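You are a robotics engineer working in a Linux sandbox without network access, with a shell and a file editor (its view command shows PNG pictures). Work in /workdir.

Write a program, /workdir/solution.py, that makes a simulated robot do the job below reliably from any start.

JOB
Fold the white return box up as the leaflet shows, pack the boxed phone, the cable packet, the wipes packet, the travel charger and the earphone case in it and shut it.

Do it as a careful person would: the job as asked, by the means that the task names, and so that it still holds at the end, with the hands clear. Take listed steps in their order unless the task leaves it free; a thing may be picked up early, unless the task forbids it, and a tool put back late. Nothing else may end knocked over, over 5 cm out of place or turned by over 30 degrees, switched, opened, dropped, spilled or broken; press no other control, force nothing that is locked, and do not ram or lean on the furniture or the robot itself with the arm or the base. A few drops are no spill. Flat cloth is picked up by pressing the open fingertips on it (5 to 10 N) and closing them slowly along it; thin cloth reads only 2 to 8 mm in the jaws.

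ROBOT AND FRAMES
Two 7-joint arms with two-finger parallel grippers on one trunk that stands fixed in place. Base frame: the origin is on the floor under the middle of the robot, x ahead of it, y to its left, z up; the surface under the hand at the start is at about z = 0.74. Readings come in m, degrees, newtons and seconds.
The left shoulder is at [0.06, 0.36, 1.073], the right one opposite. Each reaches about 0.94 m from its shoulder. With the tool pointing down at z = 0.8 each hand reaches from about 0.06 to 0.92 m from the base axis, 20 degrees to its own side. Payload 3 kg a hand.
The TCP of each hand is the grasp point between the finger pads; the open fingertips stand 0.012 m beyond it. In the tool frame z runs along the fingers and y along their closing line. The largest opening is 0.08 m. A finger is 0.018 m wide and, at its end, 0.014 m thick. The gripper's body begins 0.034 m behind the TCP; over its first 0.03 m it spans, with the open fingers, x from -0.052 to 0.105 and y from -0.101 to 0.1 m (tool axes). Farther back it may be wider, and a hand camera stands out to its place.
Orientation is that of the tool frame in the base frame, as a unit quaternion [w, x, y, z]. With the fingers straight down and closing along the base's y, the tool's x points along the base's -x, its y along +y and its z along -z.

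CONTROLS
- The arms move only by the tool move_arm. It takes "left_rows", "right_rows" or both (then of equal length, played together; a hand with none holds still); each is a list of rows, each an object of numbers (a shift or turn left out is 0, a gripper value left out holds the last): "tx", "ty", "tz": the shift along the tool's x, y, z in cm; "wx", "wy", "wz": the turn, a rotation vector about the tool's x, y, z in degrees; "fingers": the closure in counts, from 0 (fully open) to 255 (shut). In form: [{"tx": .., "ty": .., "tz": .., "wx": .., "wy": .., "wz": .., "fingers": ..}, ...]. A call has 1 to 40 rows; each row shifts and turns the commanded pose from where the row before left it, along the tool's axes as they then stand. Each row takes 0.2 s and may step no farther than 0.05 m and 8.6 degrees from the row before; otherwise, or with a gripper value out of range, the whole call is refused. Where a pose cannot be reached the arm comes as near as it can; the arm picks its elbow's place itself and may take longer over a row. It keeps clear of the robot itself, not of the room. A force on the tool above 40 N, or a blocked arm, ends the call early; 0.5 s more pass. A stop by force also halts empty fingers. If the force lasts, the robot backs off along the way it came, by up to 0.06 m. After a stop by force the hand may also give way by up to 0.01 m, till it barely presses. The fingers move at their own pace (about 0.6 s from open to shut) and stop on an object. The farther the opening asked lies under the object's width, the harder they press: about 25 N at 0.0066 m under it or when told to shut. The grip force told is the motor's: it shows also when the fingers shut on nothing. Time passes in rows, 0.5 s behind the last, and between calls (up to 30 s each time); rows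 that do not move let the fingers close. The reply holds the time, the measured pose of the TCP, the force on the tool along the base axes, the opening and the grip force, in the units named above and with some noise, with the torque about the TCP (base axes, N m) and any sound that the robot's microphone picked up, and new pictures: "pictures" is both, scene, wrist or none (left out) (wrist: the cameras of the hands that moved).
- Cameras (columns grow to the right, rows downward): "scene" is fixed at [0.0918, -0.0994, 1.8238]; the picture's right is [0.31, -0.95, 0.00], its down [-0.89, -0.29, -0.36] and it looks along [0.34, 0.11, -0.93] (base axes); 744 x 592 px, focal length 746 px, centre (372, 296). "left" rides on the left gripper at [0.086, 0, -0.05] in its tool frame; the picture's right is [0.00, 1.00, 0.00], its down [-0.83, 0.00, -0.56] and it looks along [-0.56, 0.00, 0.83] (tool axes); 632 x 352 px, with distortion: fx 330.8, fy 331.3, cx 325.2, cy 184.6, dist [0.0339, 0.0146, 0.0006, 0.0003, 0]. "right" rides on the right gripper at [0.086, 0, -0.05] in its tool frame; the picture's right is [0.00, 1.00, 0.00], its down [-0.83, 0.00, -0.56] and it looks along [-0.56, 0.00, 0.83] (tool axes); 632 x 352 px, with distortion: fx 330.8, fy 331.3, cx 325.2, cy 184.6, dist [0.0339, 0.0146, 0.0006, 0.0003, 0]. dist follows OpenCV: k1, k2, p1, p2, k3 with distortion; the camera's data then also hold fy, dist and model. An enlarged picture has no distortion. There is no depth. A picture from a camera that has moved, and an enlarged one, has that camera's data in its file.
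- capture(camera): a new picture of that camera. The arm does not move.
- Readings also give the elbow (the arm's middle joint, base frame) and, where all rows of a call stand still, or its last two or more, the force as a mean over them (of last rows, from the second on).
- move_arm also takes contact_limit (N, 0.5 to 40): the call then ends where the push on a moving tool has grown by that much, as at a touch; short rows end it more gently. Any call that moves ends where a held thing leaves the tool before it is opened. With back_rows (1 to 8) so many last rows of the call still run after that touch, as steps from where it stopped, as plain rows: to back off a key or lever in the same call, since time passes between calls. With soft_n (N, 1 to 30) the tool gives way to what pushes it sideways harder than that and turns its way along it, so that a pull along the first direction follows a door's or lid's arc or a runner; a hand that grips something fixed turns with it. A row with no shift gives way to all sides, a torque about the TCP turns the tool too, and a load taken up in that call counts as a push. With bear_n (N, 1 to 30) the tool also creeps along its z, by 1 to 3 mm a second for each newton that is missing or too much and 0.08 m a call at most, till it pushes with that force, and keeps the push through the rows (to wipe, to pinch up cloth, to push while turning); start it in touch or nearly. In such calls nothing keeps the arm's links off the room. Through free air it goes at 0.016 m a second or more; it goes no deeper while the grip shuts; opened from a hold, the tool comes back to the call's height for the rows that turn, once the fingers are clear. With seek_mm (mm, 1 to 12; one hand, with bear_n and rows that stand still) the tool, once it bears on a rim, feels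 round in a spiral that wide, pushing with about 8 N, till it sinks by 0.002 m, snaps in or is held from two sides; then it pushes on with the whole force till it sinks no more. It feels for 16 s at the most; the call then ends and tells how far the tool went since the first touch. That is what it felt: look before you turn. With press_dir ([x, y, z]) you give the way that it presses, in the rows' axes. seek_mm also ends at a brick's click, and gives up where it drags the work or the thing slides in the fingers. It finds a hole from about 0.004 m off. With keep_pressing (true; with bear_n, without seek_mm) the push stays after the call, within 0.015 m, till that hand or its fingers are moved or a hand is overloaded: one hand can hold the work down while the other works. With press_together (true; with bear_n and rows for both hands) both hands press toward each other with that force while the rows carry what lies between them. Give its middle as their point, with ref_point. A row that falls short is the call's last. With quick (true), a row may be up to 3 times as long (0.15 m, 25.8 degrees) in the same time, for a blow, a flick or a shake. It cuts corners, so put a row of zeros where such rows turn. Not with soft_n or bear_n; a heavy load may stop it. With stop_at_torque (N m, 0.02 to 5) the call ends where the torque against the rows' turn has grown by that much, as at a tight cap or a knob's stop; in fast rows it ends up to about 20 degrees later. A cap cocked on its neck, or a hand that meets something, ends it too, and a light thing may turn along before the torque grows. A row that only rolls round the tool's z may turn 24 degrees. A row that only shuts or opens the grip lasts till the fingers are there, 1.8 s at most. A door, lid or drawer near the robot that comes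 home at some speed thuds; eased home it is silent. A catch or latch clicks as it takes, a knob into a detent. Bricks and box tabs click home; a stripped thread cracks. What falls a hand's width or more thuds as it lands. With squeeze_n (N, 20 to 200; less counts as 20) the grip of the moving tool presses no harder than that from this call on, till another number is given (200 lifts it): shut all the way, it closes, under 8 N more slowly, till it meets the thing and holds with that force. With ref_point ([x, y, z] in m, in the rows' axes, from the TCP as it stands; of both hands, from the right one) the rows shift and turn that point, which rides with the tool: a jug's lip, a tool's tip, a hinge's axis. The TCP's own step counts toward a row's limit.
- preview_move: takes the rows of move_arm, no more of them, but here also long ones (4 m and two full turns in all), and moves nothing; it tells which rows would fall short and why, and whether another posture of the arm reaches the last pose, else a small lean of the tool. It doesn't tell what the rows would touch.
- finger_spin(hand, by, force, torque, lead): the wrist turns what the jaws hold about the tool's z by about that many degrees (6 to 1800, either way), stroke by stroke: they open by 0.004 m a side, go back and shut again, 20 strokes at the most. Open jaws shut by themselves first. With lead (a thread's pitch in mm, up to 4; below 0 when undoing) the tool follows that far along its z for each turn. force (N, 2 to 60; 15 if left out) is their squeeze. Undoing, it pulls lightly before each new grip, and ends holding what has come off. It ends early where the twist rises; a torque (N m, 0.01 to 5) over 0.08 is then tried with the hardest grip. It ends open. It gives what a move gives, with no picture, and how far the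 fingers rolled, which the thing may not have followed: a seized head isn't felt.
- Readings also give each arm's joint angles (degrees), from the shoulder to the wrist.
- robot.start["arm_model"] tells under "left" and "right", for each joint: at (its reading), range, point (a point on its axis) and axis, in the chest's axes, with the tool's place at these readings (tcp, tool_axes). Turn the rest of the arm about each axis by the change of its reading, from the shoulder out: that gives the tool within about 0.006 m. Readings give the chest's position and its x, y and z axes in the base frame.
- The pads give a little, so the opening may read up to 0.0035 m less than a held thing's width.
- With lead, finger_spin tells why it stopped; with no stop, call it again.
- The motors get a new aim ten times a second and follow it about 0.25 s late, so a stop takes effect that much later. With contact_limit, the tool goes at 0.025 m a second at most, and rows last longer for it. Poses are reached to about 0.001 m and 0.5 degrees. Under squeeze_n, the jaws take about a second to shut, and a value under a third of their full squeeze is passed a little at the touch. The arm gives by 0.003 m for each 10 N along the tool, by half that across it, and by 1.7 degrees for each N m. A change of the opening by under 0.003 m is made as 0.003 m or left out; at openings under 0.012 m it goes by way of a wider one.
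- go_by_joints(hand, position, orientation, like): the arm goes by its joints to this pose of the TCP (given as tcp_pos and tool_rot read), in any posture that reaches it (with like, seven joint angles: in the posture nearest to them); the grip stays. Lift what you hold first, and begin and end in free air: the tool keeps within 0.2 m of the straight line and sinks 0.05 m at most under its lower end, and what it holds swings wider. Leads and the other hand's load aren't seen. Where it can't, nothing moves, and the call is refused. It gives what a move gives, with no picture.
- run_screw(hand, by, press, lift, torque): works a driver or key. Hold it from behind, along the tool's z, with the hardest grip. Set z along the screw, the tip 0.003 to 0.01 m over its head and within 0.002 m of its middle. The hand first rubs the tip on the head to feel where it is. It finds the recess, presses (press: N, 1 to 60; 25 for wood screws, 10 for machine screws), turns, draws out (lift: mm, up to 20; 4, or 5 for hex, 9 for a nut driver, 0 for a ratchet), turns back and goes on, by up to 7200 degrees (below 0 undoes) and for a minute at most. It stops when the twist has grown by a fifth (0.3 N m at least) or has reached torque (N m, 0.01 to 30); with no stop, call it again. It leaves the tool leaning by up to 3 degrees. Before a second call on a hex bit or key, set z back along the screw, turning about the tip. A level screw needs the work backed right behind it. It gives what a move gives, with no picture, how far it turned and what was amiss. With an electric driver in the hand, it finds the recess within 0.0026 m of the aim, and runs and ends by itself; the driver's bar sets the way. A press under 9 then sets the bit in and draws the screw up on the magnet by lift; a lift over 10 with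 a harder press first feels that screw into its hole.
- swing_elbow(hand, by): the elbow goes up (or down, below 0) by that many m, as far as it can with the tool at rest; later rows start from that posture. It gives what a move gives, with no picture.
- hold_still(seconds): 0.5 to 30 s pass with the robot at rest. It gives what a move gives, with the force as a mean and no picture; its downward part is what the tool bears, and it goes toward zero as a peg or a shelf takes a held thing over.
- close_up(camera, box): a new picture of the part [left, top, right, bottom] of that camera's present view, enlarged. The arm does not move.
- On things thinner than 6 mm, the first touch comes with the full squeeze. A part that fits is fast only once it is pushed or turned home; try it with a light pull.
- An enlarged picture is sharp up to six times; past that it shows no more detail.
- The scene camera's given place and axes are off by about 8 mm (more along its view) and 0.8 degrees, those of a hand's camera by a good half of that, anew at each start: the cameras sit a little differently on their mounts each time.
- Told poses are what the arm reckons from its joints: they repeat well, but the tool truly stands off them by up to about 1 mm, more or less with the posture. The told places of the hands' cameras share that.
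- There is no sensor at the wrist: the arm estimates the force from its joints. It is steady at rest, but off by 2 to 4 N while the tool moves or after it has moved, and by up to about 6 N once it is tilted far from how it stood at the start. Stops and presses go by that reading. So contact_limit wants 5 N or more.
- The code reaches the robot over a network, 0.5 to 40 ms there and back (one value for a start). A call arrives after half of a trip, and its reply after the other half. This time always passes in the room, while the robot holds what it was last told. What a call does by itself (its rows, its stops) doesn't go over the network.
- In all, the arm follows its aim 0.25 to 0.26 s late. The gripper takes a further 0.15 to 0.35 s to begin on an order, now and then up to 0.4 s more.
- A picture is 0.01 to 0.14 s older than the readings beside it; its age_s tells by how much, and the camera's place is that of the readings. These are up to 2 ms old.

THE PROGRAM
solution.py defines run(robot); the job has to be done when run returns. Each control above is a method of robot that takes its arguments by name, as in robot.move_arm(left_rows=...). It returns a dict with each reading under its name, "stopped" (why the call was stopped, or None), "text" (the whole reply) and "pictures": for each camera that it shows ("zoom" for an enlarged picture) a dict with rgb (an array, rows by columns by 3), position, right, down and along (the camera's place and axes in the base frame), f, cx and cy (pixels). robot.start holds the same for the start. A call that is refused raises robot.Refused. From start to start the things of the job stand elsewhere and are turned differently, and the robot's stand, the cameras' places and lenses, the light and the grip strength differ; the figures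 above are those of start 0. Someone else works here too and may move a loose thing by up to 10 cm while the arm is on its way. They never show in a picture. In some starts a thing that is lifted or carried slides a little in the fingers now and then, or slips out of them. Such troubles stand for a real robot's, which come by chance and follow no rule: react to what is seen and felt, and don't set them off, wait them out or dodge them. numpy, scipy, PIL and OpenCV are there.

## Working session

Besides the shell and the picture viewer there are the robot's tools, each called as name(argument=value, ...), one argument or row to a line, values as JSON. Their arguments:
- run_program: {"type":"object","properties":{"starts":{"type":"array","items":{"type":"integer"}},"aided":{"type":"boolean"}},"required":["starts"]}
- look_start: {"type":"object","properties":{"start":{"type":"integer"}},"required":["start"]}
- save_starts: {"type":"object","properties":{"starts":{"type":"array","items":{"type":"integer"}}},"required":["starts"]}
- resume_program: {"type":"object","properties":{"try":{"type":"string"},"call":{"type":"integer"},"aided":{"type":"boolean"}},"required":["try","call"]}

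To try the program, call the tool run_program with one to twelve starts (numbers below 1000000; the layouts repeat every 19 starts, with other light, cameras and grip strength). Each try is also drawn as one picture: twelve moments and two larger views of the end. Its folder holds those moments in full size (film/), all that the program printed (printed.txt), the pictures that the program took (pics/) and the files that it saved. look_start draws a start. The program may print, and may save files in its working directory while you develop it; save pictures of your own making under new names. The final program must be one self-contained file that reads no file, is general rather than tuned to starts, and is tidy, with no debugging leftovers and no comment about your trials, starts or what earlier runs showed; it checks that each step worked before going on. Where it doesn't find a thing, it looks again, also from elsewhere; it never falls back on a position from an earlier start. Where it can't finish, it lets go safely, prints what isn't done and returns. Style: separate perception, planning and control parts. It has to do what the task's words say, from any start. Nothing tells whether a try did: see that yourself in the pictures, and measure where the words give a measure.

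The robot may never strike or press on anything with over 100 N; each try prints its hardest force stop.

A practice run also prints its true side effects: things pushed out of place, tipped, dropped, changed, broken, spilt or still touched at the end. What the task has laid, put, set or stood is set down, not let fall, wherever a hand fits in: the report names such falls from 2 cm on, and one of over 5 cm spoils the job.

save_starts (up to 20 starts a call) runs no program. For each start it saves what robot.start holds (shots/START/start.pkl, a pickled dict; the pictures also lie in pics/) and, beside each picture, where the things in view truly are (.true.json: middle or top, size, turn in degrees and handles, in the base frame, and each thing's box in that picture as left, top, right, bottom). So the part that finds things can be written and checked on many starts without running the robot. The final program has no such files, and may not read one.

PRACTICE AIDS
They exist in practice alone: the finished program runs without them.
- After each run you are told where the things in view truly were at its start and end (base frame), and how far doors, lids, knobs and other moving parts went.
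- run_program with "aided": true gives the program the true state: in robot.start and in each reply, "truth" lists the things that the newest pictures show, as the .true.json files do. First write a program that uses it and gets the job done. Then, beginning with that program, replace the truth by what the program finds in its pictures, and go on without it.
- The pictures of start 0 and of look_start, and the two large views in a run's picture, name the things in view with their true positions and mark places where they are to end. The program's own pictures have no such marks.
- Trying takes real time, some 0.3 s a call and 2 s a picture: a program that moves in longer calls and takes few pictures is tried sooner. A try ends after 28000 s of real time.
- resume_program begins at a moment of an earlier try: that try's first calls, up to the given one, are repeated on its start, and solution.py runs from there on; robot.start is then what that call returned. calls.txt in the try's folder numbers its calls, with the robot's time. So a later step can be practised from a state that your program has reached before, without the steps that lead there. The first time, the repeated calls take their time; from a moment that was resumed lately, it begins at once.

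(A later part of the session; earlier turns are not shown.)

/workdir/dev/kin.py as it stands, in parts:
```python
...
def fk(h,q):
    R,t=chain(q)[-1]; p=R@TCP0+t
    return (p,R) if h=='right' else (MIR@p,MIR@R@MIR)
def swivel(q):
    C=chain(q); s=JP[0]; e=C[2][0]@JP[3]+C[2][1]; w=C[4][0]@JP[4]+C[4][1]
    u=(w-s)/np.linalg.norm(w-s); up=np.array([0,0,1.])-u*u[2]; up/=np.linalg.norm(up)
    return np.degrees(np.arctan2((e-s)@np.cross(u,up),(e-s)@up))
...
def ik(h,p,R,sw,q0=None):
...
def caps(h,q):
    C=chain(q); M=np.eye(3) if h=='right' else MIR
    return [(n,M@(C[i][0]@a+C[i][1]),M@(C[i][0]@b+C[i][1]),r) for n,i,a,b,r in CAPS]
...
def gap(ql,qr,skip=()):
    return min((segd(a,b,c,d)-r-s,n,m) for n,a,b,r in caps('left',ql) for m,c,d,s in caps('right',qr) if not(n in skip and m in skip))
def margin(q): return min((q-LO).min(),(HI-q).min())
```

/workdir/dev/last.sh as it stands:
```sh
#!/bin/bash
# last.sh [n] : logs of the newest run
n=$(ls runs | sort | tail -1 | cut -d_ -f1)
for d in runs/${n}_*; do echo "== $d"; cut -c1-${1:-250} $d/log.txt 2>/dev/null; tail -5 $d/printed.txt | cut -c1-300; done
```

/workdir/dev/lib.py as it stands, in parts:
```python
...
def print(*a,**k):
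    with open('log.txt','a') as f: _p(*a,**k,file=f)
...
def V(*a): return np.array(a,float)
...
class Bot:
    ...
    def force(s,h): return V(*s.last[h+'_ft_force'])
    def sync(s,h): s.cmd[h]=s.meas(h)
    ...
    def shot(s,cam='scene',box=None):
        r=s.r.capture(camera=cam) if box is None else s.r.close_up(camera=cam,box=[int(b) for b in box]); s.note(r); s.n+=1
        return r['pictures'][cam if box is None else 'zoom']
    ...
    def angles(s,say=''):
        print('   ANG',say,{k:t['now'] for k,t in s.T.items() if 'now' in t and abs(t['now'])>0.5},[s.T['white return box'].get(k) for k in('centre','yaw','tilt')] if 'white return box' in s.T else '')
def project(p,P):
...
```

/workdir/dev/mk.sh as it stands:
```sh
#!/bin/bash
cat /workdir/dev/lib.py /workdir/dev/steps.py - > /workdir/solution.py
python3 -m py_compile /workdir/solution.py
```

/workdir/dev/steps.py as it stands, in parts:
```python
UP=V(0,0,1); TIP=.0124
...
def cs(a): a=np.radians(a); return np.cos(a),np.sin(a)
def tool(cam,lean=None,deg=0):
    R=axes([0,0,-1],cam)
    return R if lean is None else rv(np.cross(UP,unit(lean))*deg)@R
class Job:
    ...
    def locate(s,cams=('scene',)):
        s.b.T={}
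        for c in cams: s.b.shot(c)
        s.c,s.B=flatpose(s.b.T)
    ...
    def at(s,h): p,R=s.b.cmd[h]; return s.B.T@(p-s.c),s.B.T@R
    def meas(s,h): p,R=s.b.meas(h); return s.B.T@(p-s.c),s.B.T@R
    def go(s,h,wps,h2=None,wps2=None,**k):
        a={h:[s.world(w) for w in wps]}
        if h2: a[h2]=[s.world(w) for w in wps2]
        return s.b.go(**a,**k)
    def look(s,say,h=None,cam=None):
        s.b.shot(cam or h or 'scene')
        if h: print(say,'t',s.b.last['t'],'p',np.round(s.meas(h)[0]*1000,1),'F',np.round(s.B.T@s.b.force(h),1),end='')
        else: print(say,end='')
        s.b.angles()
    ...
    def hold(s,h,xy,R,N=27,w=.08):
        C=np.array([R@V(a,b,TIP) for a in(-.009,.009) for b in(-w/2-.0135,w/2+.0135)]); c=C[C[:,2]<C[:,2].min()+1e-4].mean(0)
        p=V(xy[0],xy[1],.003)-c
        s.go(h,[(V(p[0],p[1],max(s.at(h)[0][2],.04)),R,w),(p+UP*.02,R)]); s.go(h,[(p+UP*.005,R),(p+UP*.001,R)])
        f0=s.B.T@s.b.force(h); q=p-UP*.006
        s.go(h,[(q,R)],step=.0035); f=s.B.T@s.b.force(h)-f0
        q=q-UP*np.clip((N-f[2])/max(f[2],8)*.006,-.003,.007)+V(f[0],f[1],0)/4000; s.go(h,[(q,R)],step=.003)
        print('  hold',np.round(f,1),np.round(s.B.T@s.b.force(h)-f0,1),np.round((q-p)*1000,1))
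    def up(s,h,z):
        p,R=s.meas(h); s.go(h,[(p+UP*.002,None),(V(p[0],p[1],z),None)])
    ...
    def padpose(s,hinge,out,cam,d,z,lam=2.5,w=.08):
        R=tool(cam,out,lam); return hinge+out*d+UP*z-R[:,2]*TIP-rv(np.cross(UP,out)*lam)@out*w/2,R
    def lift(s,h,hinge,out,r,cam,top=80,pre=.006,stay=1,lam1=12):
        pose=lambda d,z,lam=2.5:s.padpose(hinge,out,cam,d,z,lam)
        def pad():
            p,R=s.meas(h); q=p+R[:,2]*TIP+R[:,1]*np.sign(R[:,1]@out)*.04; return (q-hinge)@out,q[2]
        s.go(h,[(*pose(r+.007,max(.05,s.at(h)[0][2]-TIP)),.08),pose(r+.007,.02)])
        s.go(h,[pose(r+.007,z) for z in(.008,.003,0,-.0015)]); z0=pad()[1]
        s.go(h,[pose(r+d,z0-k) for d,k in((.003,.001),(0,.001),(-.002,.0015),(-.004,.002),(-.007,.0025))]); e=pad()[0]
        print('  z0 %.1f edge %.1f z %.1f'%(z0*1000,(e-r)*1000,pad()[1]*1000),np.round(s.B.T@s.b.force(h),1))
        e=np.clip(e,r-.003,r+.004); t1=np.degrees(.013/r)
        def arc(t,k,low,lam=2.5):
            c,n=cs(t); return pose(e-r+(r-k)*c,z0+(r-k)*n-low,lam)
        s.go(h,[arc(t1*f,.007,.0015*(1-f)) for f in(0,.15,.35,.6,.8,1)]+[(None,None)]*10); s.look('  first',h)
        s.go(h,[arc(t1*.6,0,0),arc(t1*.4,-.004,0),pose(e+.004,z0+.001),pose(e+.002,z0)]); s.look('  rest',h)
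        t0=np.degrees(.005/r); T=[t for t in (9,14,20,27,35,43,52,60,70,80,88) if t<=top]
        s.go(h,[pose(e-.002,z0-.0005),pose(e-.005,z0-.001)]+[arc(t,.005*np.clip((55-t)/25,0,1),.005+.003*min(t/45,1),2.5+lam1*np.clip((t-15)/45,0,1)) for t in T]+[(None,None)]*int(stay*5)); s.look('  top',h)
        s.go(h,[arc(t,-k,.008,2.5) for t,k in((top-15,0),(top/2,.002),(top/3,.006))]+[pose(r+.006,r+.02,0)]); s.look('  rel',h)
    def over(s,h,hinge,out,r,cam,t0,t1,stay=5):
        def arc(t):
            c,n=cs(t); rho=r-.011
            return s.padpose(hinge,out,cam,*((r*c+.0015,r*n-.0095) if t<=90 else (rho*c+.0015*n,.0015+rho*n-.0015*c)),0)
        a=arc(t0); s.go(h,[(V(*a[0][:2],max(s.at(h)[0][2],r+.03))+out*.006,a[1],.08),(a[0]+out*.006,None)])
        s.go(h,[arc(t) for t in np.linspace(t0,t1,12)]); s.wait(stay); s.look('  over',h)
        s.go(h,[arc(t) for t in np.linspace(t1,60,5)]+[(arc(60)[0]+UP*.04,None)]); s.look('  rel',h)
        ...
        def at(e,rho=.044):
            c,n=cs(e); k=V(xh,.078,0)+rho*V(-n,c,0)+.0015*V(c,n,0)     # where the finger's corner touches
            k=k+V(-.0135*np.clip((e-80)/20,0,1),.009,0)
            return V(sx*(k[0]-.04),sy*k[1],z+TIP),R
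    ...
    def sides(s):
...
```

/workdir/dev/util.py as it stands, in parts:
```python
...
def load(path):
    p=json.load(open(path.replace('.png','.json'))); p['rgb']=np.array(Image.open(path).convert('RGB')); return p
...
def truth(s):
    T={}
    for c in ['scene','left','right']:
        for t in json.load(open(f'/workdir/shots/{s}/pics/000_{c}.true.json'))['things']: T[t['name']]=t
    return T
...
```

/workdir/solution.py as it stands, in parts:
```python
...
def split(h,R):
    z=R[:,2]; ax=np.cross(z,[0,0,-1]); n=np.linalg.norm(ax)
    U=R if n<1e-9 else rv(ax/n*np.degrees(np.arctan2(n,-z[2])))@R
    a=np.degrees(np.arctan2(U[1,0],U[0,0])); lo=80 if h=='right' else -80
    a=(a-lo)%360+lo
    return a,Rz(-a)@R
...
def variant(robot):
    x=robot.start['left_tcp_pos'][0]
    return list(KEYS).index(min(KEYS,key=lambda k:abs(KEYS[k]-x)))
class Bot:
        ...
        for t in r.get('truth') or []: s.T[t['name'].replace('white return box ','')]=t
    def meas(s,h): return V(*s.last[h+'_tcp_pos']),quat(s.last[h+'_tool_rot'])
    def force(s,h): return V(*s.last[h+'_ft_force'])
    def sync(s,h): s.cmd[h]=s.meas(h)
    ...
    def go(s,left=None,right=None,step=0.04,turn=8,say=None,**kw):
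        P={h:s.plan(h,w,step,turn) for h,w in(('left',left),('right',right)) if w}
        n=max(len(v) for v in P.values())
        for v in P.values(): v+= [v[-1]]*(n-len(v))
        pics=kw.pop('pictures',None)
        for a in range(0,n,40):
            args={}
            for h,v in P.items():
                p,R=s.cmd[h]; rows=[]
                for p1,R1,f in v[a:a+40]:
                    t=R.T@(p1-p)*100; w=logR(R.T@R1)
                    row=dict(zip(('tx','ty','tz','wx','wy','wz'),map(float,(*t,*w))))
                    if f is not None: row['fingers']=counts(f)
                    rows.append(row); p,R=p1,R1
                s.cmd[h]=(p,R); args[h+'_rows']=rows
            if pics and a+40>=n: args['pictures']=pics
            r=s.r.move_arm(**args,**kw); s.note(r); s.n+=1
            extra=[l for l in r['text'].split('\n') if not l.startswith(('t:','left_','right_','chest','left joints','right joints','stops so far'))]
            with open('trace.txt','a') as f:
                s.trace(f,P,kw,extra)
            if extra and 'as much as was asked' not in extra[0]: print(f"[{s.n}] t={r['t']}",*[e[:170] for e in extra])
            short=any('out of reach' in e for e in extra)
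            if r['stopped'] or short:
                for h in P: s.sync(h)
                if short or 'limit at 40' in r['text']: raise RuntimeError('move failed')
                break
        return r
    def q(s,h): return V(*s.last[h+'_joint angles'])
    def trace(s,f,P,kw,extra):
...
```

```bash
cd /workdir; dev/last.sh
```

```text
== runs/024_start8
  hold [ 2.4  2.3 14.9] [ 2.2  3.  26.8] [  0.6   0.6 -10.9]
SIDE 1
  z0 0.4 edge -0.7 z 0.5 [17.6 -1.5  7.7]
  first t 18.4 p [112.2 -65.1  24.8] F [14.8 -1.7 -0.2]   ANG  {'right side': 11.6} [[0.503, -0.014, 0.741], 176.0, 0]
  rest t 19.8 p [116.9 -65.1  14.9] F [ 0.6  2.2 -0.8]   ANG  {} [[0.503, -0.014, 0.741], 176.0, 0]
  top t 23.7 p [ 78.3 -64.8  72.9] F [11.  -3.8 18.7]   ANG  {'right side': 74.5} [[0.503, -0.014, 0.741], 176.0, 0]
  rel t 25.4 p [120.2 -65.2  85.2] F [ 1.3 -0.2 -1.9]   ANG  {'right side': 28.0} [[0.503, -0.014, 0.741], 176.0, 0]
SIDE -1
  z0 0.5 edge -0.5 z 0.9 [-16.8   1.9  -0.2]
  first t 35.7 p [-111.9  -66.9   27.5] F [-16.7   0.8  -3.3]   ANG  {'right side': 28.0, 'left side': 14.6} [[0.502, -0.013, 0.741], 177.0, 0]
  rest t 37.1 p [-116.8  -65.3   14.9] F [ 0.6  2.1 -1.6]   ANG  {'right side': 28.0} [[0.502, -0.013, 0.741], 177.0, 0]
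  top t 41.0 p [-79.1 -65.1  72.9] F [-8.8 -1.8 11. ]   ANG  {'right side': 28.0, 'left side': 74.1} [[0.501, -0.013, 0.741], 177.0, 0]
  rel t 42.9 p [-120.5  -65.    85.7] F [2.3 0.1 0.6]   ANG  {'right side': 28.0, 'left side': 30.3} [[0.501, -0.013, 0.741], 177.0, 0]
  hold [ 1.9  0.7 15.3] [ 3.8  1.7 27.3] [  0.5   0.2 -10.6]
OVER -1
  over t 60.5 p [-35.4  19.9  47.1] F [-2.   0.4  4.1]   ANG  {'left side': 129.9, 'right side': 28.0} [[0.501, -0.013, 0.741], 177.0, 0]
  rel t 62.3 p [-90.2  20.   88.9] F [-0.5  0.5 -1.3]   ANG  {'left side': 75.0, 'right side': 28.0} [[0.501, -0.013, 0.742], 177.0, 0]
OVER 1
  over t 72.9 p [34.4 20.2 46.8] F [3.  0.2 0.8]   ANG  {'left side': 75.0, 'right side': 131.0} [[0.502, -0.013, 0.741], 177.0, 0]
  rel t 74.6 p [89.  19.4 88. ] F [ 0.6  1.  -2. ]   ANG  {'left side': 75.0, 'right side': 75.7} [[0.502, -0.013, 0.742], 177.0, 0]
EAR 1
  ear t 85.2 p [ 25.5 -50.7  29.8] F [-0.6  1.  -0.1]   ANG  {'left side': 75.0, 'right side': 69.6, 'right front ear': 146.3} [[0.502, -0.013, 0.742], 177.0, 0]
  rel t 87.1 p [  22.8 -104.1   89.6] F [ 0.2  1.8 -2.1]   ANG  {'left side': 75.0, 'right side': 69.6, 'right front ear': 85.2} [[0.502, -0.013, 0.742], 177.0, 0]
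EAR -1
  ear t 97.5 p [-25.7 -51.1  29.6] F [ 1.7  0.3 -0.7]   ANG  {'left front ear': 145.8, 'left side': 69.0, 'right side': 69.6, 'right front ear': 85.2} [[0.502, -0.013, 0.742], 177.0, 0]
  rel t 99.5 p [ -23.7 -103.7   88.9] F [-0.7  1.4 -0.6]   ANG  {'left front ear': 85.0, 'left side': 69.0, 'right side': 69.6, 'right front ear': 81.8} [[0.502, -0.013, 0.742], 177.0, 0]
end   ANG  {'left front ear': 85.0, 'left side': 69.0, 'right side': 69.6, 'right front ear': 81.8} [[0.502, -0.013, 0.742], 177.0, 0]
```

```bash
cd /workdir
python3 - <<'E'
s=open('dev/steps.py').read()
a=s.index("        s.go(h,[arc(t1*f,.007"); b=s.index("    def over(")
s=s[:a]+'''        T=[np.degrees(z/r) for z in(.004,.008,.013,.018)]; T+=list(np.linspace(T[-1],top,6)[1:])
        s.go(h,[arc(t,.006*np.clip((55-t)/25,0,1),.0025+.0055*min(t/45,1),2.5+lam1*np.clip((t-15)/45,0,1)) for t in T]+[(None,None)]*int(stay*5)); s.look('  top',h)
        s.go(h,[arc(t,-k,.006,2.5) for t,k in((top-12,0),(top/2,.003),(top/3,.007))]+[pose(r+.007,r*.5+.03,0)]); s.look('  rel',h)
'''+s[b:]
s=s.replace("top=80,pre","top=52,pre")
s+='''    def finger(s,y,z,w,cam): return V(0,y-w/2,z+TIP),tool(cam),w
    def front(s):
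        F,L=s.F,s.L; near=-s.far*X
        s.up(L,.1); s.go(F,[(V(0,-.17,.12),tool(near))],L,[(V(0,.06,.1),tool(near,Y,20),0)]); s.locate()
        s.hold(L,(0,.035),tool(near,Y,20),w=0)
        print('FRONT'); s.lift(F,V(0,-.0815,0),-Y,.1115,near)
        s.up(L,.1); s.go(L,[(V(0,.17,.1),tool(Y,Y,15),.08)]); s.hold(L,(0,.175),tool(Y,Y,15))
    def roll(s):
        F=s.F; near=-s.far*X; f=lambda y,z,w:s.finger(y,z,w,near)
        def raised(t):
            c,n=cs(t); return -.0815-.1115*c-.0015*n-.0155,max(.0015+.1115*n-.016,.014)
        def rolled(t):
            c,n=cs(t); y,z=-.0815+.0065*cs(t/2)[1]-.0015*c,.0545+.0065*cs(t/2)[0]+.0015*n
            if t<=90: rho=.035+.009*t/90; return y+rho*n-.0135,z+rho*c
            rho=.0305+.0095*(t-90)/90; return y+rho*n,z+rho*c
        y,z=raised(15); s.go(F,[f(y-.006,.09,0),f(y-.006,z,0)])
        s.go(F,[f(*raised(t),0) for t in np.linspace(15,90,9)]); s.look('  up',F)
        s.go(F,[f(*rolled(t),.052*min(1,t/45)) for t in np.linspace(0,60,5)]); s.look('  60',F)
        s.go(F,[f(*rolled(t),.052) for t in (75,90)]); s.look('  90',F)
        s.go(F,[f(*rolled(t),.052) for t in (100,110,120)]); s.look('  120',F)
        s.go(F,[f(*rolled(t),w) for t,w in ((130,.04),(140,.034),(150,.029))]); s.look('  150',F)
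        s.go(F,[f(*rolled(t),w) for t,w in ((160,.023),(170,.017))]); s.look('  170',F)
        s.go(F,[f(-.0783,.016,0)]+[(None,None)]*4,squeeze_n=35); s.look('  pinch',F); print(s.b.last[F+'_gripper_width'],s.b.last[F+'_finger_force'])
        s.go(F,[(None,None,.04)]); s.look('  open',F)
        s.up(F,.12); s.look('  up',F); s.look('end')
'''
open('dev/steps.py','w').write(s)
E
dev/mk.sh <<'E'
def run(robot):
    j=Job(robot); j.go(j.L,[(j.at(j.L)[0]+UP*.03,None)]); j.b.sync(j.L); j.front(); j.roll()
E
```

```text
(no output)
```

resume_program(
  try="024_start8",
  call=64,
  aided=true,
)

```text
start 8: the program crashed; ended at 115 s after 13 calls; force stops 1, the hardest at 40 N; side effects: rb box is still touched; picture: runs/025_start8/film.png
truly, at the start (base frame, m): white return box middle [0.502, -0.014, 0.741], turned 177.0 degrees; boxed phone middle [0.452, 0.429, 0.748], turned -30.0 degrees; white return box inside top [0.502, -0.015, 0.743], turned 177.0 degrees; cable packet middle [0.37, 0.25, 0.75], turned -161.0 degrees; wipes packet middle [0.507, -0.411, 0.749], turned -101.0 degrees; travel charger middle [0.595, -0.471, 0.751], turned -32.0 degrees; earphone case middle [0.358, -0.402, 0.751], turned -89.0 degrees; white return box lid flap middle [0.484, -0.323, 0.741], turned to 0.0 degrees (shut 90.0, open 0.0); white return box lid middle [0.49, -0.225, 0.741], turned to 0.0 degrees (shut 90.0, open 0.0); white return box left lid wing middle [0.607, -0.235, 0.741], turned to 0.0 degrees (shut 90.0, open 0.0); white return box right front ear middle [0.381, 0.101, 0.741], turned to -0.0 degrees (shut 90.0, open 0.0); white return box right side middle [0.374, -0.006, 0.741], turned to 0.0 degrees (shut 90.0,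 open 0.0); white return box front wall middle [0.509, 0.094, 0.741], turned to -0.0 degrees (shut 90.0, open 0.0); white return box wall top middle [0.51, 0.124, 0.741], turned to -0.0 degrees (shut 90.0, open 0.0); white return box inner wall middle [0.512, 0.153, 0.741], turned to -0.0 degrees (shut 90.0, open 0.0); white return box right lid wing middle [0.372, -0.221, 0.741], turned to 0.0 degrees (shut 90.0, open 0.0)
truly, at the end (base frame, m): white return box middle [0.502, -0.016, 0.741], turned 177.0 degrees; boxed phone middle [0.452, 0.429, 0.748], turned -30.0 degrees; white return box inside top [0.502, -0.017, 0.743], turned 177.0 degrees; cable packet middle [0.37, 0.25, 0.75], turned -161.0 degrees; earphone case middle [0.358, -0.402, 0.751], turned -89.0 degrees; white return box inner wall middle [0.51, 0.152, 0.742], turned to 0.4 degrees (shut 90.0, open 0.0); white return box wall top middle [0.509, 0.122, 0.741], turned to 0.3 degrees (shut 90.0, open 0.0); white return box front wall middle [0.507, 0.092, 0.741], turned to 0.1 degrees (shut 90.0, open 0.0); white return box back wall middle [0.497, -0.124, 0.742], turned to 0.1 degrees (shut 90.0, open 0.0); white return box right front ear middle [0.422, 0.071, 0.777], turned to 81.8 degrees (shut 90.0, open 0.0); white return box left front ear middle [0.59, 0.061, 0.777], turned to 84.8 degrees (shut 90.0, open 0.0); white return box left side middle [0.613, -0.021, 0.766], turned to 68.4 degrees (shut 90.0, open 0.0); white return box right side middle [0.391, -0.01, 0.766], turned to 68.8 degrees (shut 90.0, open 0.0); white return box left back ear middle [0.608, -0.129, 0.766], turned to 0.0 degrees (shut 90.0, open 0.0); white return box right back ear middle [0.386, -0.118, 0.766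], turned to 0.1 degrees (shut 90.0, open 0.0); white return box lid middle [0.492, -0.227, 0.742], turned to -0.2 degrees (shut 90.0, open 0.0)
truly, parts that move: white return box lid flap turns from 90 (shut) to 0 (open) degrees: 0 at the start, 0 to 0 on the way, 0 at the end; white return box lid turns from 90 (shut) to 0 (open) degrees: 0 at the start, -0.2 to 0.1 on the way, -0.2 at the end; white return box left lid wing turns from 90 (shut) to 0 (open) degrees: 0 at the start, 0 to 0.2 on the way, 0.2 at the end; white return box right front ear turns from 90 (shut) to 0 (open) degrees: -0 at the start, -0 to 146.7 on the way, 81.8 at the end; white return box right side turns from 90 (shut) to 0 (open) degrees: 0 at the start, 0 to 131 on the way, 68.8 at the end; white return box front wall turns from 90 (shut) to 0 (open) degrees: -0 at the start, -0 to 0.1 on the way, 0.1 at the end; white return box wall top turns from 90 (shut) to 0 (open) degrees: -0 at the start, -0 to 0.3 on the way, 0.3 at the end; white return box inner wall turns from 90 (shut) to 0 (open) degrees: -0 at the start, -0 to 0.4 on the way, 0.4 at the end
Traceback (most recent call last):
  File "solution.py", line 293, in run
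    j=Job(robot); j.go(j.L,[(j.at(j.L)[0]+UP*.03,None)]); j.b.sync(j.L); j.front(); j.roll()
                                                                         ~~~~~~~^^
  File "solution.py", line 272, in front
    print('FRONT'); s.lift(F,V(0,-.0815,0),-Y,.1115,near)
                    ~~~~~~^^^^^^^^^^^^^^^^^^^^^^^^^^^^^^^
  File "solution.py", line 233, in lift
    s.go(h,[arc(t,.006*np.clip((55-t)/25,0,1),.0025+.0055*min(t/45,1),2.5+lam1*np.clip((t-15)/45,0,1)) for t in T]+[(None,None)]*int(stay*5)); s.look('  top',h)
    ~~~~^^^^^^^^^^^^^^^^^^^^^^^^^^^^^^^^^^^^^^^^^^^^^^^^^^^^^^^^^^^^^^^^^^^^^^^^^^^^^^^^^^^^^^^^^^^^^^^^^^^^^^^^^^^^^^^^^^^^^^^^^^^^^^^^^^^^^
  File "solution.py", line 192, in go
    return s.b.go(**a,**k)
           ~~~~~~^^^^^^^^^
  File "solution.py", line 128, in go
    if short or 'limit at 40' in r['text']: raise RuntimeError('move failed')
                                            ^^^^^^^^^^^^^^^^^^^^^^^^^^^^^^^^^
RuntimeError: move failed
```

```bash
cd /workdir; dev/last.sh 330
```

```text
== runs/025_start8
  hold [ 2.9  2.8 10.8] [ 6.2  5.4 22.6] [  0.7   0.7 -13. ]
FRONT
  z0 0.2 edge -1.2 z 0.4 [  3.4 -12.8   5.2]
[13] t=114.5 stopped in row 6 (right hand): the force on the tool passed its limit at 40 N (the readings are from after the stop); the commanded pose is now the measured one
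           ~~~~~~^^^^^^^^^
  File "solution.py", line 128, in go
    if short or 'limit at 40' in r['text']: raise RuntimeError('move failed')
                                            ^^^^^^^^^^^^^^^^^^^^^^^^^^^^^^^^^
RuntimeError: move failed
```

```bash
cd /workdir; cut -c1-230 runs/025*/trace.txt; ls runs/025*/film
```

```text
2 100.3 l  p 530 89 829 e 0.2 -0.1 0.0 F -0 -2 -0 w80 sw53 m41 | r* p 493 -172 776 e -1.3 -0.5 -10.6 F 1 0 1 w80 sw27 m34 | gap 182 blk/blk 
3 101.5 l  p 530 90 829 e 0.5 0.1 -0.2 F -1 -2 -0 w80 sw53 m41 | r* p 493 -173 840 e -0.2 -0.6 -0.3 F 1 1 0 w80 sw28 m30 | gap 178 blk/blk 
4 104.5 l* p 510 158 860 e -0.1 0.3 0.3 F -0 -3 -0 w80 sw39 m40 | r* p 499 -73 840 e 0.4 -0.5 0.3 F 1 1 0 w0 sw20 m35 | gap 38 body/body 
6 105.8 l  p 510 157 860 e 0.1 0.2 0.3 F 0 -1 -1 w80 sw39 m40 | r* p 500 -39 780 e -0.1 0.2 0.4 F 2 1 -0 w0 sw20 m39 | gap 23 body2/body 
7 106.7 l  p 510 157 860 e 0.0 0.2 0.3 F -1 -2 -1 w80 sw39 m40 | r* p 500 -40 761 e -0.2 -0.6 0.5 F 2 2 0 w0 sw20 m37 | gap 34 body2/body 
8 107.6 l  p 510 157 860 e -0.2 0.1 0.4 F -1 -3 -1 w80 sw39 m40 | r* p 500 -40 758 e -0.1 -0.6 4.5 F -1 -0 11 w0 sw20 m37 | gap 37 body2/body 
9 108.7 l  p 509 157 861 e -0.4 0.1 0.6 F -1 -3 -1 w80 sw39 m40 | r* p 500 -40 756 e 0.8 0.2 10.2 F -5 -3 23 w0 sw20 m37 | gap 38 body2/body 
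10 110.0 l* p 509 149 774 e -0.6 1.1 -0.1 F -1 -2 -1 w80 sw41 m43 | r  p 500 -40 756 e 0.8 0.3 10.2 F -5 -3 23 w0 sw20 m37 | gap -1 body/body 
11 111.3 l* p 509 148 754 e 0.1 -0.1 1.4 F -0 -1 4 w80 sw41 m45 | r  p 501 -40 756 e 0.9 0.3 10.2 F -5 -3 23 w0 sw20 m37 | gap -1 body/body2 
12 112.9 l* p 509 139 754 e 0.7 5.6 2.3 F -3 13 5 w80 sw41 m46 | r  p 501 -40 756 e 1.0 0.3 10.2 F -4 -3 22 w0 sw20 m37 | gap -9 body/body2 
13 114.5 l* p 509 138 770 e 2.2 38.8 -69.8 F -0 2 -4 w80 sw41 m44 | r  p 501 -39 760 e 1.2 1.1 14.1 F 2 7 9 w7 sw21 m36 | gap -11 body/body  stopped in row 6 (right hand): the force on the tool passed its limit at 40 N (the readin
00_0s.png
01_12s.png
02_24s.png
03_36s.png
04_47s.png
05_60s.png
06_67s.png
07_80s.png
08_92s.png
09_100s.png
10_104s.png
11_115s.png
```

```bash
cd /workdir; python3 - <<'E'
s=open('dev/steps.py').read()
s=s.replace("""s.up(L,.1); s.go(F,[(V(0,-.17,.12),tool(near))],L,[(V(0,.06,.1),tool(near,Y,20),0)]); s.locate()
        s.hold(L,(0,.035),tool(near,Y,20),w=0)""","""s.up(L,.04); s.go(F,[(V(0,-.17,.12),tool(near))]); s.locate()
        s.hold(L,(0,.04),tool(Y,Y,25))""")
s=s.replace("""s.up(L,.1); s.go(L,[(V(0,.17,.1),tool(Y,Y,15),.08)]); s.hold(L,(0,.175),tool(Y,Y,15))""","""s.up(L,.04); s.hold(L,(0,.165),tool(Y,Y,15))""")
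open('dev/steps.py','w').write(s)
E
cat > dev/dry.py <<'E'
#!/usr/bin/env python3
"""kinematic dry run of solution.py: dry.py START [trace file to take the last poses from]"""
import sys,os,pickle,json,runpy,numpy as np
sys.path.insert(0,'/workdir/dev')
from kin import *
from util import truth
st=int(sys.argv[1]); S=pickle.load(open(f'/workdir/shots/{st}/start.pkl','rb')); T=list(truth(st).values())
quat=lambda q:Rot.from_quat([q[1],q[2],q[3],q[0]]).as_matrix()
class Fake:
    class Refused(Exception): pass
    def __init__(s):
        s.q={h:np.array(S[h+'_joint angles']) for h in('left','right')}; s.cmd={h:fk(h,s.q[h]) for h in s.q}; s.w={h:.08 for h in s.q}; s.t=0; s.n=0
        if len(sys.argv)>2:
            l=[x for x in open(sys.argv[2]).read().split('\n') if x][-1]; Q=json.loads(l)
            s.q={h:np.array(Q[h]) for h in s.q}; s.cmd={h:fk(h,s.q[h]) for h in s.q}
        s.start=s.reply(); s.start['pictures']=S['pictures']; s.start['arm_model']=S['arm_model']
    def reply(s):
        r={'t':s.t,'stopped':None,'text':'','truth':T,'pictures':{k:S['pictures']['scene'] for k in('scene','left','right','zoom')}}
        for h in s.q:
            p,R=s.cmd[h]; q=Rot.from_matrix(R).as_quat(); p=p.copy(); p[2]=max(p[2],.754)
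            r.update({h+'_tcp_pos':p,h+'_tool_rot':[q[3],*q[:3]],h+'_ft_force':[0,0,3000*(p[2]-s.cmd[h][0][2])],h+'_ft_torque':[0,0,0],h+'_gripper_width':s.w[h],h+'_finger_force':0,h+'_joint angles':s.q[h]})
        return r
    def check(s,bad):
        g=gap(s.q['left'],s.q['right']); big=gap(s.q['left'],s.q['right'],('body','body2','cam','blk'))
        if g[0]<.01: bad['gap']=min(bad.get('gap',(1,)),(round(g[0],3),)+g[1:])
        if big[0]<.025: bad['arm']=min(bad.get('arm',(1,)),(round(big[0],3),)+big[1:])
        for h in s.q:
            if margin(s.q[h])<8: bad[h+' limit']=s.q[h].round()
        y=min(min(a[1],b[1])-r for n,a,b,r in caps('right',s.q['right']))
        if y<-.575: bad['wall']=round(y,3)
    def move_arm(s,left_rows=None,right_rows=None,**k):
        s.n+=1; bad={}; rows={h:v for h,v in(('left',left_rows),('right',right_rows)) if v}
        for i in range(max(map(len,rows.values()))):
            for h,v in rows.items():
                r=v[i]; p,R=s.cmd[h]; g=lambda *k:np.array([r.get(x,0) for x in k])
                s.cmd[h]=(p+R@g('tx','ty','tz')/100,R@Rot.from_rotvec(np.radians(g('wx','wy','wz'))).as_matrix())
                if 'fingers' in r: s.w[h]=.08*(1-r['fingers']/255)
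                q=ik(h,*s.cmd[h],swivel(s.q[h]),s.q[h])
                if q is None: bad[h+' no ik']=s.cmd[h][0].round(3)
                else: s.q[h]=q
            s.check(bad); s.t+=.2
        s.t+=.5
        if bad: s.say(bad)
        return s.reply()
    def say(s,bad):
        import traceback; print(s.n,'>'.join(f'{f.name}:{f.lineno}' for f in traceback.extract_stack() if 'solution' in f.filename and f.name not in('go','run')),bad)
    def go_by_joints(s,hand,position,orientation,like):
        s.n+=1; bad={}; q0=s.q[hand]
        for f in np.linspace(0,1,12): s.q[hand]=q0+(np.array(like)-q0)*f; s.check(bad)
        s.cmd[hand]=(np.array(position),quat(orientation)); s.t+=3
        if bad: s.say(bad)
        return s.reply()
    def capture(s,**k): s.n+=1; return s.reply()
    def close_up(s,**k): s.n+=1; return s.reply()
    def hold_still(s,seconds): s.n+=1; s.t+=seconds; return s.reply()
os.makedirs('/tmp/dry',exist_ok=True); os.chdir('/tmp/dry'); f=Fake()
for x in('log.txt','trace.txt'):
    if os.path.exists(x): os.remove(x)
runpy.run_path('/workdir/solution.py')['run'](f); print('dry end t=%.0f calls=%d'%(f.t,f.n))
E
dev/mk.sh <<'E'
def run(robot):
    j=Job(robot); j.sides(); j.front(); j.roll()
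E
time python3 dev/dry.py 8
dev/mk.sh <<'E'
def run(robot):
    j=Job(robot); j.go(j.L,[(j.at(j.L)[0]+UP*.03,None)]); j.b.sync(j.L); j.front(); j.roll()
E
```

```text
28 sides:261>hold:211 {'wall': np.float64(-0.604)}
29 sides:261>hold:211 {'wall': np.float64(-0.602)}
30 sides:261>hold:213 {'wall': np.float64(-0.601)}
31 sides:261>hold:214 {'wall': np.float64(-0.6)}
32 sides:263>over:239 {'wall': np.float64(-0.6)}
33 sides:263>over:240 {'wall': np.float64(-0.6)}
36 sides:263>over:241 {'wall': np.float64(-0.6)}
38 sides:263>over:239 {'wall': np.float64(-0.6)}
39 sides:263>over:240 {'wall': np.float64(-0.6)}
42 sides:263>over:241 {'wall': np.float64(-0.6)}
44 sides:265>ear:249 {'wall': np.float64(-0.6)}
45 sides:265>ear:250 {'wall': np.float64(-0.6)}
48 sides:265>ear:251 {'wall': np.float64(-0.6)}
50 sides:265>ear:249 {'wall': np.float64(-0.6)}
51 sides:265>ear:250 {'wall': np.float64(-0.6)}
54 sides:265>ear:251 {'wall': np.float64(-0.6)}
57 front:270>up:217 {'wall': np.float64(-0.604)}
58 front:270 {'wall': np.float64(-0.604)}
60 front:271>hold:211 {'wall': np.float64(-0.589)}
72 front:273>hold:211 {'wall': np.float64(-0.604)}
73 front:273>hold:211 {'wall': np.float64(-0.602)}
74 front:273>hold:213 {'wall': np.float64(-0.601)}
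75 front:273>hold:214 {'wall': np.float64(-0.6)}
76 roll:282 {'wall': np.float64(-0.6)}
77 roll:283 {'wall': np.float64(-0.6)}
79 roll:284 {'wall': np.float64(-0.6)}
81 roll:285 {'wall': np.float64(-0.6)}
83 roll:286 {'wall': np.float64(-0.6)}
85 roll:287 {'wall': np.float64(-0.6)}
87 roll:288 {'wall': np.float64(-0.6)}
89 roll:289 {'wall': np.float64(-0.6)}
91 roll:290 {'wall': np.float64(-0.6)}
93 roll:291>up:217 {'wall': np.float64(-0.6)}
dry end t=120 calls=95
real	0m6.853s
user	0m5.594s
sys	0m0.175s
```

resume_program(
  try="024_start8",
  call=64,
  aided=true,
)

```text
start 8: the program ran to its end; ended at 137 s after 41 calls; force stops 0; side effects: rb box lid is still touched; picture: runs/026_start8/film.png
truly, at the start (base frame, m): white return box middle [0.502, -0.014, 0.741], turned 177.0 degrees; boxed phone middle [0.452, 0.429, 0.748], turned -30.0 degrees; white return box inside top [0.502, -0.015, 0.743], turned 177.0 degrees; cable packet middle [0.37, 0.25, 0.75], turned -161.0 degrees; wipes packet middle [0.507, -0.411, 0.749], turned -101.0 degrees; travel charger middle [0.595, -0.471, 0.751], turned -32.0 degrees; earphone case middle [0.358, -0.402, 0.751], turned -89.0 degrees; white return box lid flap middle [0.484, -0.323, 0.741], turned to 0.0 degrees (shut 90.0, open 0.0); white return box lid middle [0.49, -0.225, 0.741], turned to 0.0 degrees (shut 90.0, open 0.0); white return box left lid wing middle [0.607, -0.235, 0.741], turned to 0.0 degrees (shut 90.0, open 0.0); white return box right front ear middle [0.381, 0.101, 0.741], turned to -0.0 degrees (shut 90.0, open 0.0); white return box right side middle [0.374, -0.006, 0.741], turned to 0.0 degrees (shut 90.0, open 0.0); white return box front wall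 middle [0.509, 0.094, 0.741], turned to -0.0 degrees (shut 90.0, open 0.0); white return box wall top middle [0.51, 0.124, 0.741], turned to -0.0 degrees (shut 90.0, open 0.0); white return box inner wall middle [0.512, 0.153, 0.741], turned to -0.0 degrees (shut 90.0, open 0.0); white return box right lid wing middle [0.372, -0.221, 0.741], turned to 0.0 degrees (shut 90.0, open 0.0)
truly, at the end (base frame, m): white return box middle [0.502, -0.013, 0.742], turned 177.0 degrees; boxed phone middle [0.452, 0.429, 0.748], turned -30.0 degrees; white return box inside top [0.502, -0.015, 0.743], turned 177.0 degrees; cable packet middle [0.37, 0.25, 0.75], turned -161.0 degrees; earphone case middle [0.358, -0.402, 0.751], turned -89.0 degrees; white return box lid middle [0.491, -0.224, 0.741], turned to 0.1 degrees (shut 90.0, open 0.0); white return box back wall middle [0.496, -0.121, 0.741], turned to -0.1 degrees (shut 90.0, open 0.0); white return box left front ear middle [0.59, 0.064, 0.777], turned to 84.9 degrees (shut 90.0, open 0.0); white return box right front ear middle [0.422, 0.073, 0.777], turned to 81.8 degrees (shut 90.0, open 0.0); white return box front wall middle [0.507, 0.095, 0.742], turned to 0.1 degrees (shut 90.0, open 0.0); white return box left back ear middle [0.608, -0.126, 0.766], turned to 0.0 degrees (shut 90.0, open 0.0); white return box right back ear middle [0.386, -0.115, 0.766], turned to 0.1 degrees (shut 90.0, open 0.0); white return box left lid wing middle [0.609, -0.233, 0.742], turned to 0.3 degrees (shut 90.0, open 0.0); white return box right lid wing middle [0.374, -0.222, 0.742], turned to 0.3 degrees (shut 90.0, open 0.0); white return box wall top middle [0.508, 0.125, 0.742], turned to 3.9 degrees (shut 90.0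, open 0.0); white return box inner wall middle [0.51, 0.154, 0.743], turned to -0.9 degrees (shut 90.0, open 0.0)
truly, parts that move: white return box lid flap turns from 90 (shut) to 0 (open) degrees: 0 at the start, 0 to 0 on the way, 0 at the end; white return box lid turns from 90 (shut) to 0 (open) degrees: 0 at the start, -0.2 to 0.1 on the way, 0.1 at the end; white return box left lid wing turns from 90 (shut) to 0 (open) degrees: 0 at the start, 0 to 0.3 on the way, 0.3 at the end; white return box right front ear turns from 90 (shut) to 0 (open) degrees: -0 at the start, -0 to 81.8 on the way, 81.8 at the end; white return box right side turns from 90 (shut) to 0 (open) degrees: 0 at the start, 0 to 68.8 on the way, 68.8 at the end; white return box front wall turns from 90 (shut) to 0 (open) degrees: -0 at the start, -0 to 0.1 on the way, 0.1 at the end; white return box wall top turns from 90 (shut) to 0 (open) degrees: -0 at the start, -0 to 3.9 on the way, 3.9 at the end; white return box inner wall turns from 90 (shut) to 0 (open) degrees: -0 at the start, -1 to -0 on the way, -0.9 at the end
```

```bash
cd /workdir; sed -i "s/t\['now'\] for k,t in s.T.items() if 'now' in t and abs(t\['now'\])>0.5/t['now'] for k,t in s.T.items() if 'now' in t and abs(t['now'])>0.9/; s/print('   ANG',say,{k:/print(' ',say,{k.replace('left','l').replace('right','r').replace(' wall','').replace('front ear','fe').replace('back ear','be').replace('lid ',''):/" dev/lib.py; dev/last.sh 330 | sed "s/'//g; s/ wall//g; s/front ear/fe/g; s/left/l/g; s/right/r/g"
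```

```text
== runs/026_start8
  hold [ 2.9  3.8 12.2] [ 3.6  2.8 29.5] [  0.7   1.  -13. ]
FRONT
  z0 0.5 edge -1.2 z 0.3 [  3.9 -10.9   5.2]
  top t 116.1 p [   0.2 -112.6  100.7] F [ 0.2  1.3 -1.2]   ANG  {inner: -1.0, top: 3.9, r fe: 81.8, l side: 68.4, r side: 68.8, l fe: 84.9} [[0.502, -0.013, 0.741], 177.0, 0]
  rel t 117.9 p [   0.7 -160.2   98.7] F [-0.6  1.7 -1.7]   ANG  {inner: -1.0, top: 3.9, r fe: 81.8, l side: 68.4, r side: 68.8, l fe: 84.9} [[0.502, -0.013, 0.741], 177.0, 0]
  hold [ 3.8  1.3 15.6] [ 2.7  3.5 29. ] [  1.    0.3 -10.4]
  up t 127.4 p [  0.1 -97.7 109.3] F [ 0.8  0.6 -1.8]   ANG  {inner: -1.0, top: 3.9, r fe: 81.8, l side: 68.4, r side: 68.8, l fe: 84.9} [[0.502, -0.013, 0.742], 177.0, 0]
  60 t 128.9 p [  0.4 -83.3  93.9] F [ 0.1  1.  -1. ]   ANG  {inner: -1.0, top: 3.9, r fe: 81.8, l side: 68.4, r side: 68.8, l fe: 84.9} [[0.502, -0.013, 0.742], 177.0, 0]
  90 t 129.8 p [  0.6 -72.8  72.9] F [ 0.8 -0.1 -2.6]   ANG  {inner: -1.0, top: 3.9, r fe: 81.8, l side: 68.4, r side: 68.8, l fe: 84.9} [[0.502, -0.013, 0.742], 177.0, 0]
  120 t 131.0 p [  0.1 -71.8  54.3] F [ 0.  -0.5 -1.7]   ANG  {inner: -1.0, top: 3.9, r fe: 81.8, l side: 68.4, r side: 68.8, l fe: 84.9} [[0.502, -0.013, 0.742], 177.0, 0]
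  150 t 132.1 p [ -0.  -70.4  37.7] F [-0.1  1.9 -2.4]   ANG  {inner: -1.0, top: 3.9, r fe: 81.8, l side: 68.4, r side: 68.8, l fe: 84.9} [[0.502, -0.013, 0.742], 177.0, 0]
  170 t 133.0 p [  0.  -75.2  29.3] F [ 3.   2.4 -0.8]   ANG  {inner: -0.9, top: 3.9, r fe: 81.8, l side: 68.4, r side: 68.8, l fe: 84.9} [[0.502, -0.013, 0.742], 177.0, 0]
  pinch t 134.6 p [ -0.5 -78.7  28.8] F [ 0.   3.1 -1.6]   ANG  {inner: -0.9, top: 3.9, r fe: 81.8, l side: 68.4, r side: 68.8, l fe: 84.9} [[0.502, -0.013, 0.742], 177.0, 0]
0.0 20.3
  open t 135.7 p [ -0.3 -78.7  29. ] F [-1.3  3.1 -2.1]   ANG  {inner: -0.9, top: 3.9, r fe: 81.8, l side: 68.4, r side: 68.8, l fe: 84.9} [[0.502, -0.013, 0.742], 177.0, 0]
  up t 137.1 p [ -0.2 -79.2 120.9] F [ 3.2  0.1 -2. ]   ANG  {inner: -0.9, top: 3.9, r fe: 81.8, l side: 68.4, r side: 68.8, l fe: 84.9} [[0.502, -0.013, 0.742], 177.0, 0]
end   ANG  {inner: -0.9, top: 3.9, r fe: 81.8, l side: 68.4, r side: 68.8, l fe: 84.9} [[0.502, -0.013, 0.742], 177.0, 0]
```

```bash
cd /workdir; dev/mk.sh <<'E'
def run(robot):
    j=Job(robot); s=j; j.go(j.L,[(j.at(j.L)[0]+UP*.03,None)]); j.b.sync(j.L)
    F,L=s.F,s.L; near=-s.far*X
    s.up(L,.04); s.go(F,[(V(0,-.17,.12),tool(near))]); s.locate()
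    s.hold(L,(0,.04),tool(Y,Y,25))
    h=F; hinge=V(0,-.0815,0); out=-Y; r=.1115; cam=near
    pose=lambda d,z,lam=2.5:s.padpose(hinge,out,cam,d,z,lam)
    def pad():
        p,R=s.meas(h); q=p+R[:,2]*TIP+R[:,1]*np.sign(R[:,1]@out)*.04; return (q-hinge)@out,q[2]
    def look(say):
        s.b.shot(h); print(say,np.round(np.array(pad())*1000,1),np.round(s.B.T@s.b.force(h),1),[s.b.T[k]['now'] for k in('front wall','wall top','inner wall')],s.b.T['inner wall']['centre'][2],s.b.T['white return box'].get('tilt'))
    s.go(h,[(*pose(r+.007,.1),.08),pose(r+.007,.02)])
    s.go(h,[pose(r+.007,z) for z in(.008,.003,0,-.0015)]); z0=pad()[1]
    s.go(h,[pose(r+d,z0-k) for d,k in((.003,.001),(0,.001),(-.002,.0015),(-.004,.002),(-.007,.0025),(-.01,.0025))]); look('pre')
    for z in(.002,.005,.008,.011,.015,.02,.025,.031,.038,.046):
        s.go(h,[pose(np.sqrt(r*r-z*z)-.01-.12*z,z0+z-.0025)]); look(z)
    s.go(h,[pose(r+.01,.02)]); look('rel')
E
```

```text
(no output)
```

resume_program(
  try="024_start8",
  call=64,
  aided=true,
)

```text
start 8: the program ran to its end; ended at 121 s after 35 calls; force stops 0; side effects: rb box is still touched; picture: runs/027_start8/film.png
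truly, at the start (base frame, m): white return box middle [0.502, -0.014, 0.741], turned 177.0 degrees; boxed phone middle [0.452, 0.429, 0.748], turned -30.0 degrees; white return box inside top [0.502, -0.015, 0.743], turned 177.0 degrees; cable packet middle [0.37, 0.25, 0.75], turned -161.0 degrees; wipes packet middle [0.507, -0.411, 0.749], turned -101.0 degrees; travel charger middle [0.595, -0.471, 0.751], turned -32.0 degrees; earphone case middle [0.358, -0.402, 0.751], turned -89.0 degrees; white return box lid flap middle [0.484, -0.323, 0.741], turned to 0.0 degrees (shut 90.0, open 0.0); white return box lid middle [0.49, -0.225, 0.741], turned to 0.0 degrees (shut 90.0, open 0.0); white return box left lid wing middle [0.607, -0.235, 0.741], turned to 0.0 degrees (shut 90.0, open 0.0); white return box right front ear middle [0.381, 0.101, 0.741], turned to -0.0 degrees (shut 90.0, open 0.0); white return box right side middle [0.374, -0.006, 0.741], turned to 0.0 degrees (shut 90.0, open 0.0); white return box front wall middle [0.509, 0.094, 0.741], turned to -0.0 degrees (shut 90.0, open 0.0); white return box wall top middle [0.51, 0.124, 0.741], turned to -0.0 degrees (shut 90.0, open 0.0); white return box inner wall middle [0.512, 0.153, 0.741], turned to -0.0 degrees (shut 90.0, open 0.0); white return box right lid wing middle [0.372, -0.221, 0.741], turned to 0.0 degrees (shut 90.0, open 0.0)
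truly, at the end (base frame, m): white return box middle [0.502, -0.015, 0.741], turned 177.0 degrees; boxed phone middle [0.452, 0.429, 0.748], turned -30.0 degrees; white return box inside top [0.502, -0.016, 0.743], turned 177.0 degrees; cable packet middle [0.37, 0.25, 0.75], turned -161.0 degrees; wipes packet middle [0.507, -0.411, 0.749], turned -101.0 degrees; earphone case middle [0.358, -0.402, 0.751], turned -89.0 degrees; white return box inner wall middle [0.51, 0.152, 0.748], turned to 10.3 degrees (shut 90.0, open 0.0); white return box wall top middle [0.509, 0.123, 0.742], turned to 3.3 degrees (shut 90.0, open 0.0); white return box front wall middle [0.507, 0.094, 0.742], turned to 0.3 degrees (shut 90.0, open 0.0); white return box back wall middle [0.496, -0.123, 0.741], turned to 0.1 degrees (shut 90.0, open 0.0); white return box right front ear middle [0.422, 0.072, 0.777], turned to 81.8 degrees (shut 90.0, open 0.0); white return box right side middle [0.391, -0.009, 0.766], turned to 68.8 degrees (shut 90.0, open 0.0); white return box left side middle [0.613, -0.02, 0.766], turned to 68.4 degrees (shut 90.0, open 0.0); white return box left front ear middle [0.59, 0.062, 0.777], turned to 85.0 degrees (shut 90.0, open 0.0); white return box right back ear middle [0.386, -0.116, 0.766], turned to 0.1 degrees (shut 90.0, open 0.0); white return box lid middle [0.491, -0.226, 0.742], turned to -0.1 degrees (shut 90.0, open 0.0)
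truly, parts that move: white return box lid flap turns from 90 (shut) to 0 (open) degrees: 0 at the start, 0 to 0 on the way, 0 at the end; white return box lid turns from 90 (shut) to 0 (open) degrees: 0 at the start, -0.1 to 0.1 on the way, -0.1 at the end; white return box left lid wing turns from 90 (shut) to 0 (open) degrees: 0 at the start, 0 to 0.2 on the way, 0.2 at the end; white return box right front ear turns from 90 (shut) to 0 (open) degrees: -0 at the start, -0 to 81.8 on the way, 81.8 at the end; white return box right side turns from 90 (shut) to 0 (open) degrees: 0 at the start, 0 to 68.8 on the way, 68.8 at the end; white return box front wall turns from 90 (shut) to 0 (open) degrees: -0 at the start, -0 to 2.4 on the way, 0.3 at the end; white return box wall top turns from 90 (shut) to 0 (open) degrees: -0 at the start, -0 to 18.2 on the way, 3.3 at the end; white return box inner wall turns from 90 (shut) to 0 (open) degrees: -0 at the start, -0 to 31.3 on the way, 10.3 at the end
```

```bash
cd /workdir; dev/last.sh 330
```

```text
== runs/027_start8
  hold [ 2.7  2.4 15.8] [ 2.5  0.3 25.4] [  0.7   0.6 -10.3]
pre [110.1   0.2] [  5.  -18.9   6.8] [-0.0, 0.0, -0.0] 0.741 0
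0.002 [109.9   0.2] [  3.9 -17.8   1.7] [-0.0, 0.0, -0.0] 0.741 0
0.005 [109.4   2. ] [  1.4 -16.7  -3.5] [0.8, 0.0, -0.0] 0.743 0
0.008 [109.1   5. ] [ -1.2 -18.5  -1.7] [1.8, 0.8, 0.5] 0.745 0
0.011 [108.6   8.7] [  0.6 -17.6  -1.3] [2.4, 2.1, 1.8] 0.747 0
0.015 [107.1  13.2] [  0.7 -20.4   1.3] [-0.0, 6.9, 6.8] 0.748 0
0.02 [105.7  19.1] [  0.8 -16.8   1.5] [-0.0, 10.1, 10.1] 0.752 0
0.025 [103.8  24. ] [ -2.8 -14.7   2.2] [-0.0, 12.8, 12.9] 0.754 0
0.031 [100.4  30.5] [  1.7 -13.1   4.2] [-0.0, 15.9, 17.6] 0.758 0
0.038 [95.4 37.2] [-2.7 -9.8  4.3] [-0.0, 17.6, 25.3] 0.761 0
0.046 [89.3 45.5] [-2.1 -4.8 -0.1] [2.2, 18.2, 31.3] 0.766 0
rel [121.2  20.5] [-0.3  4.9 -0.3] [0.3, 3.3, 10.3] 0.748 0
```

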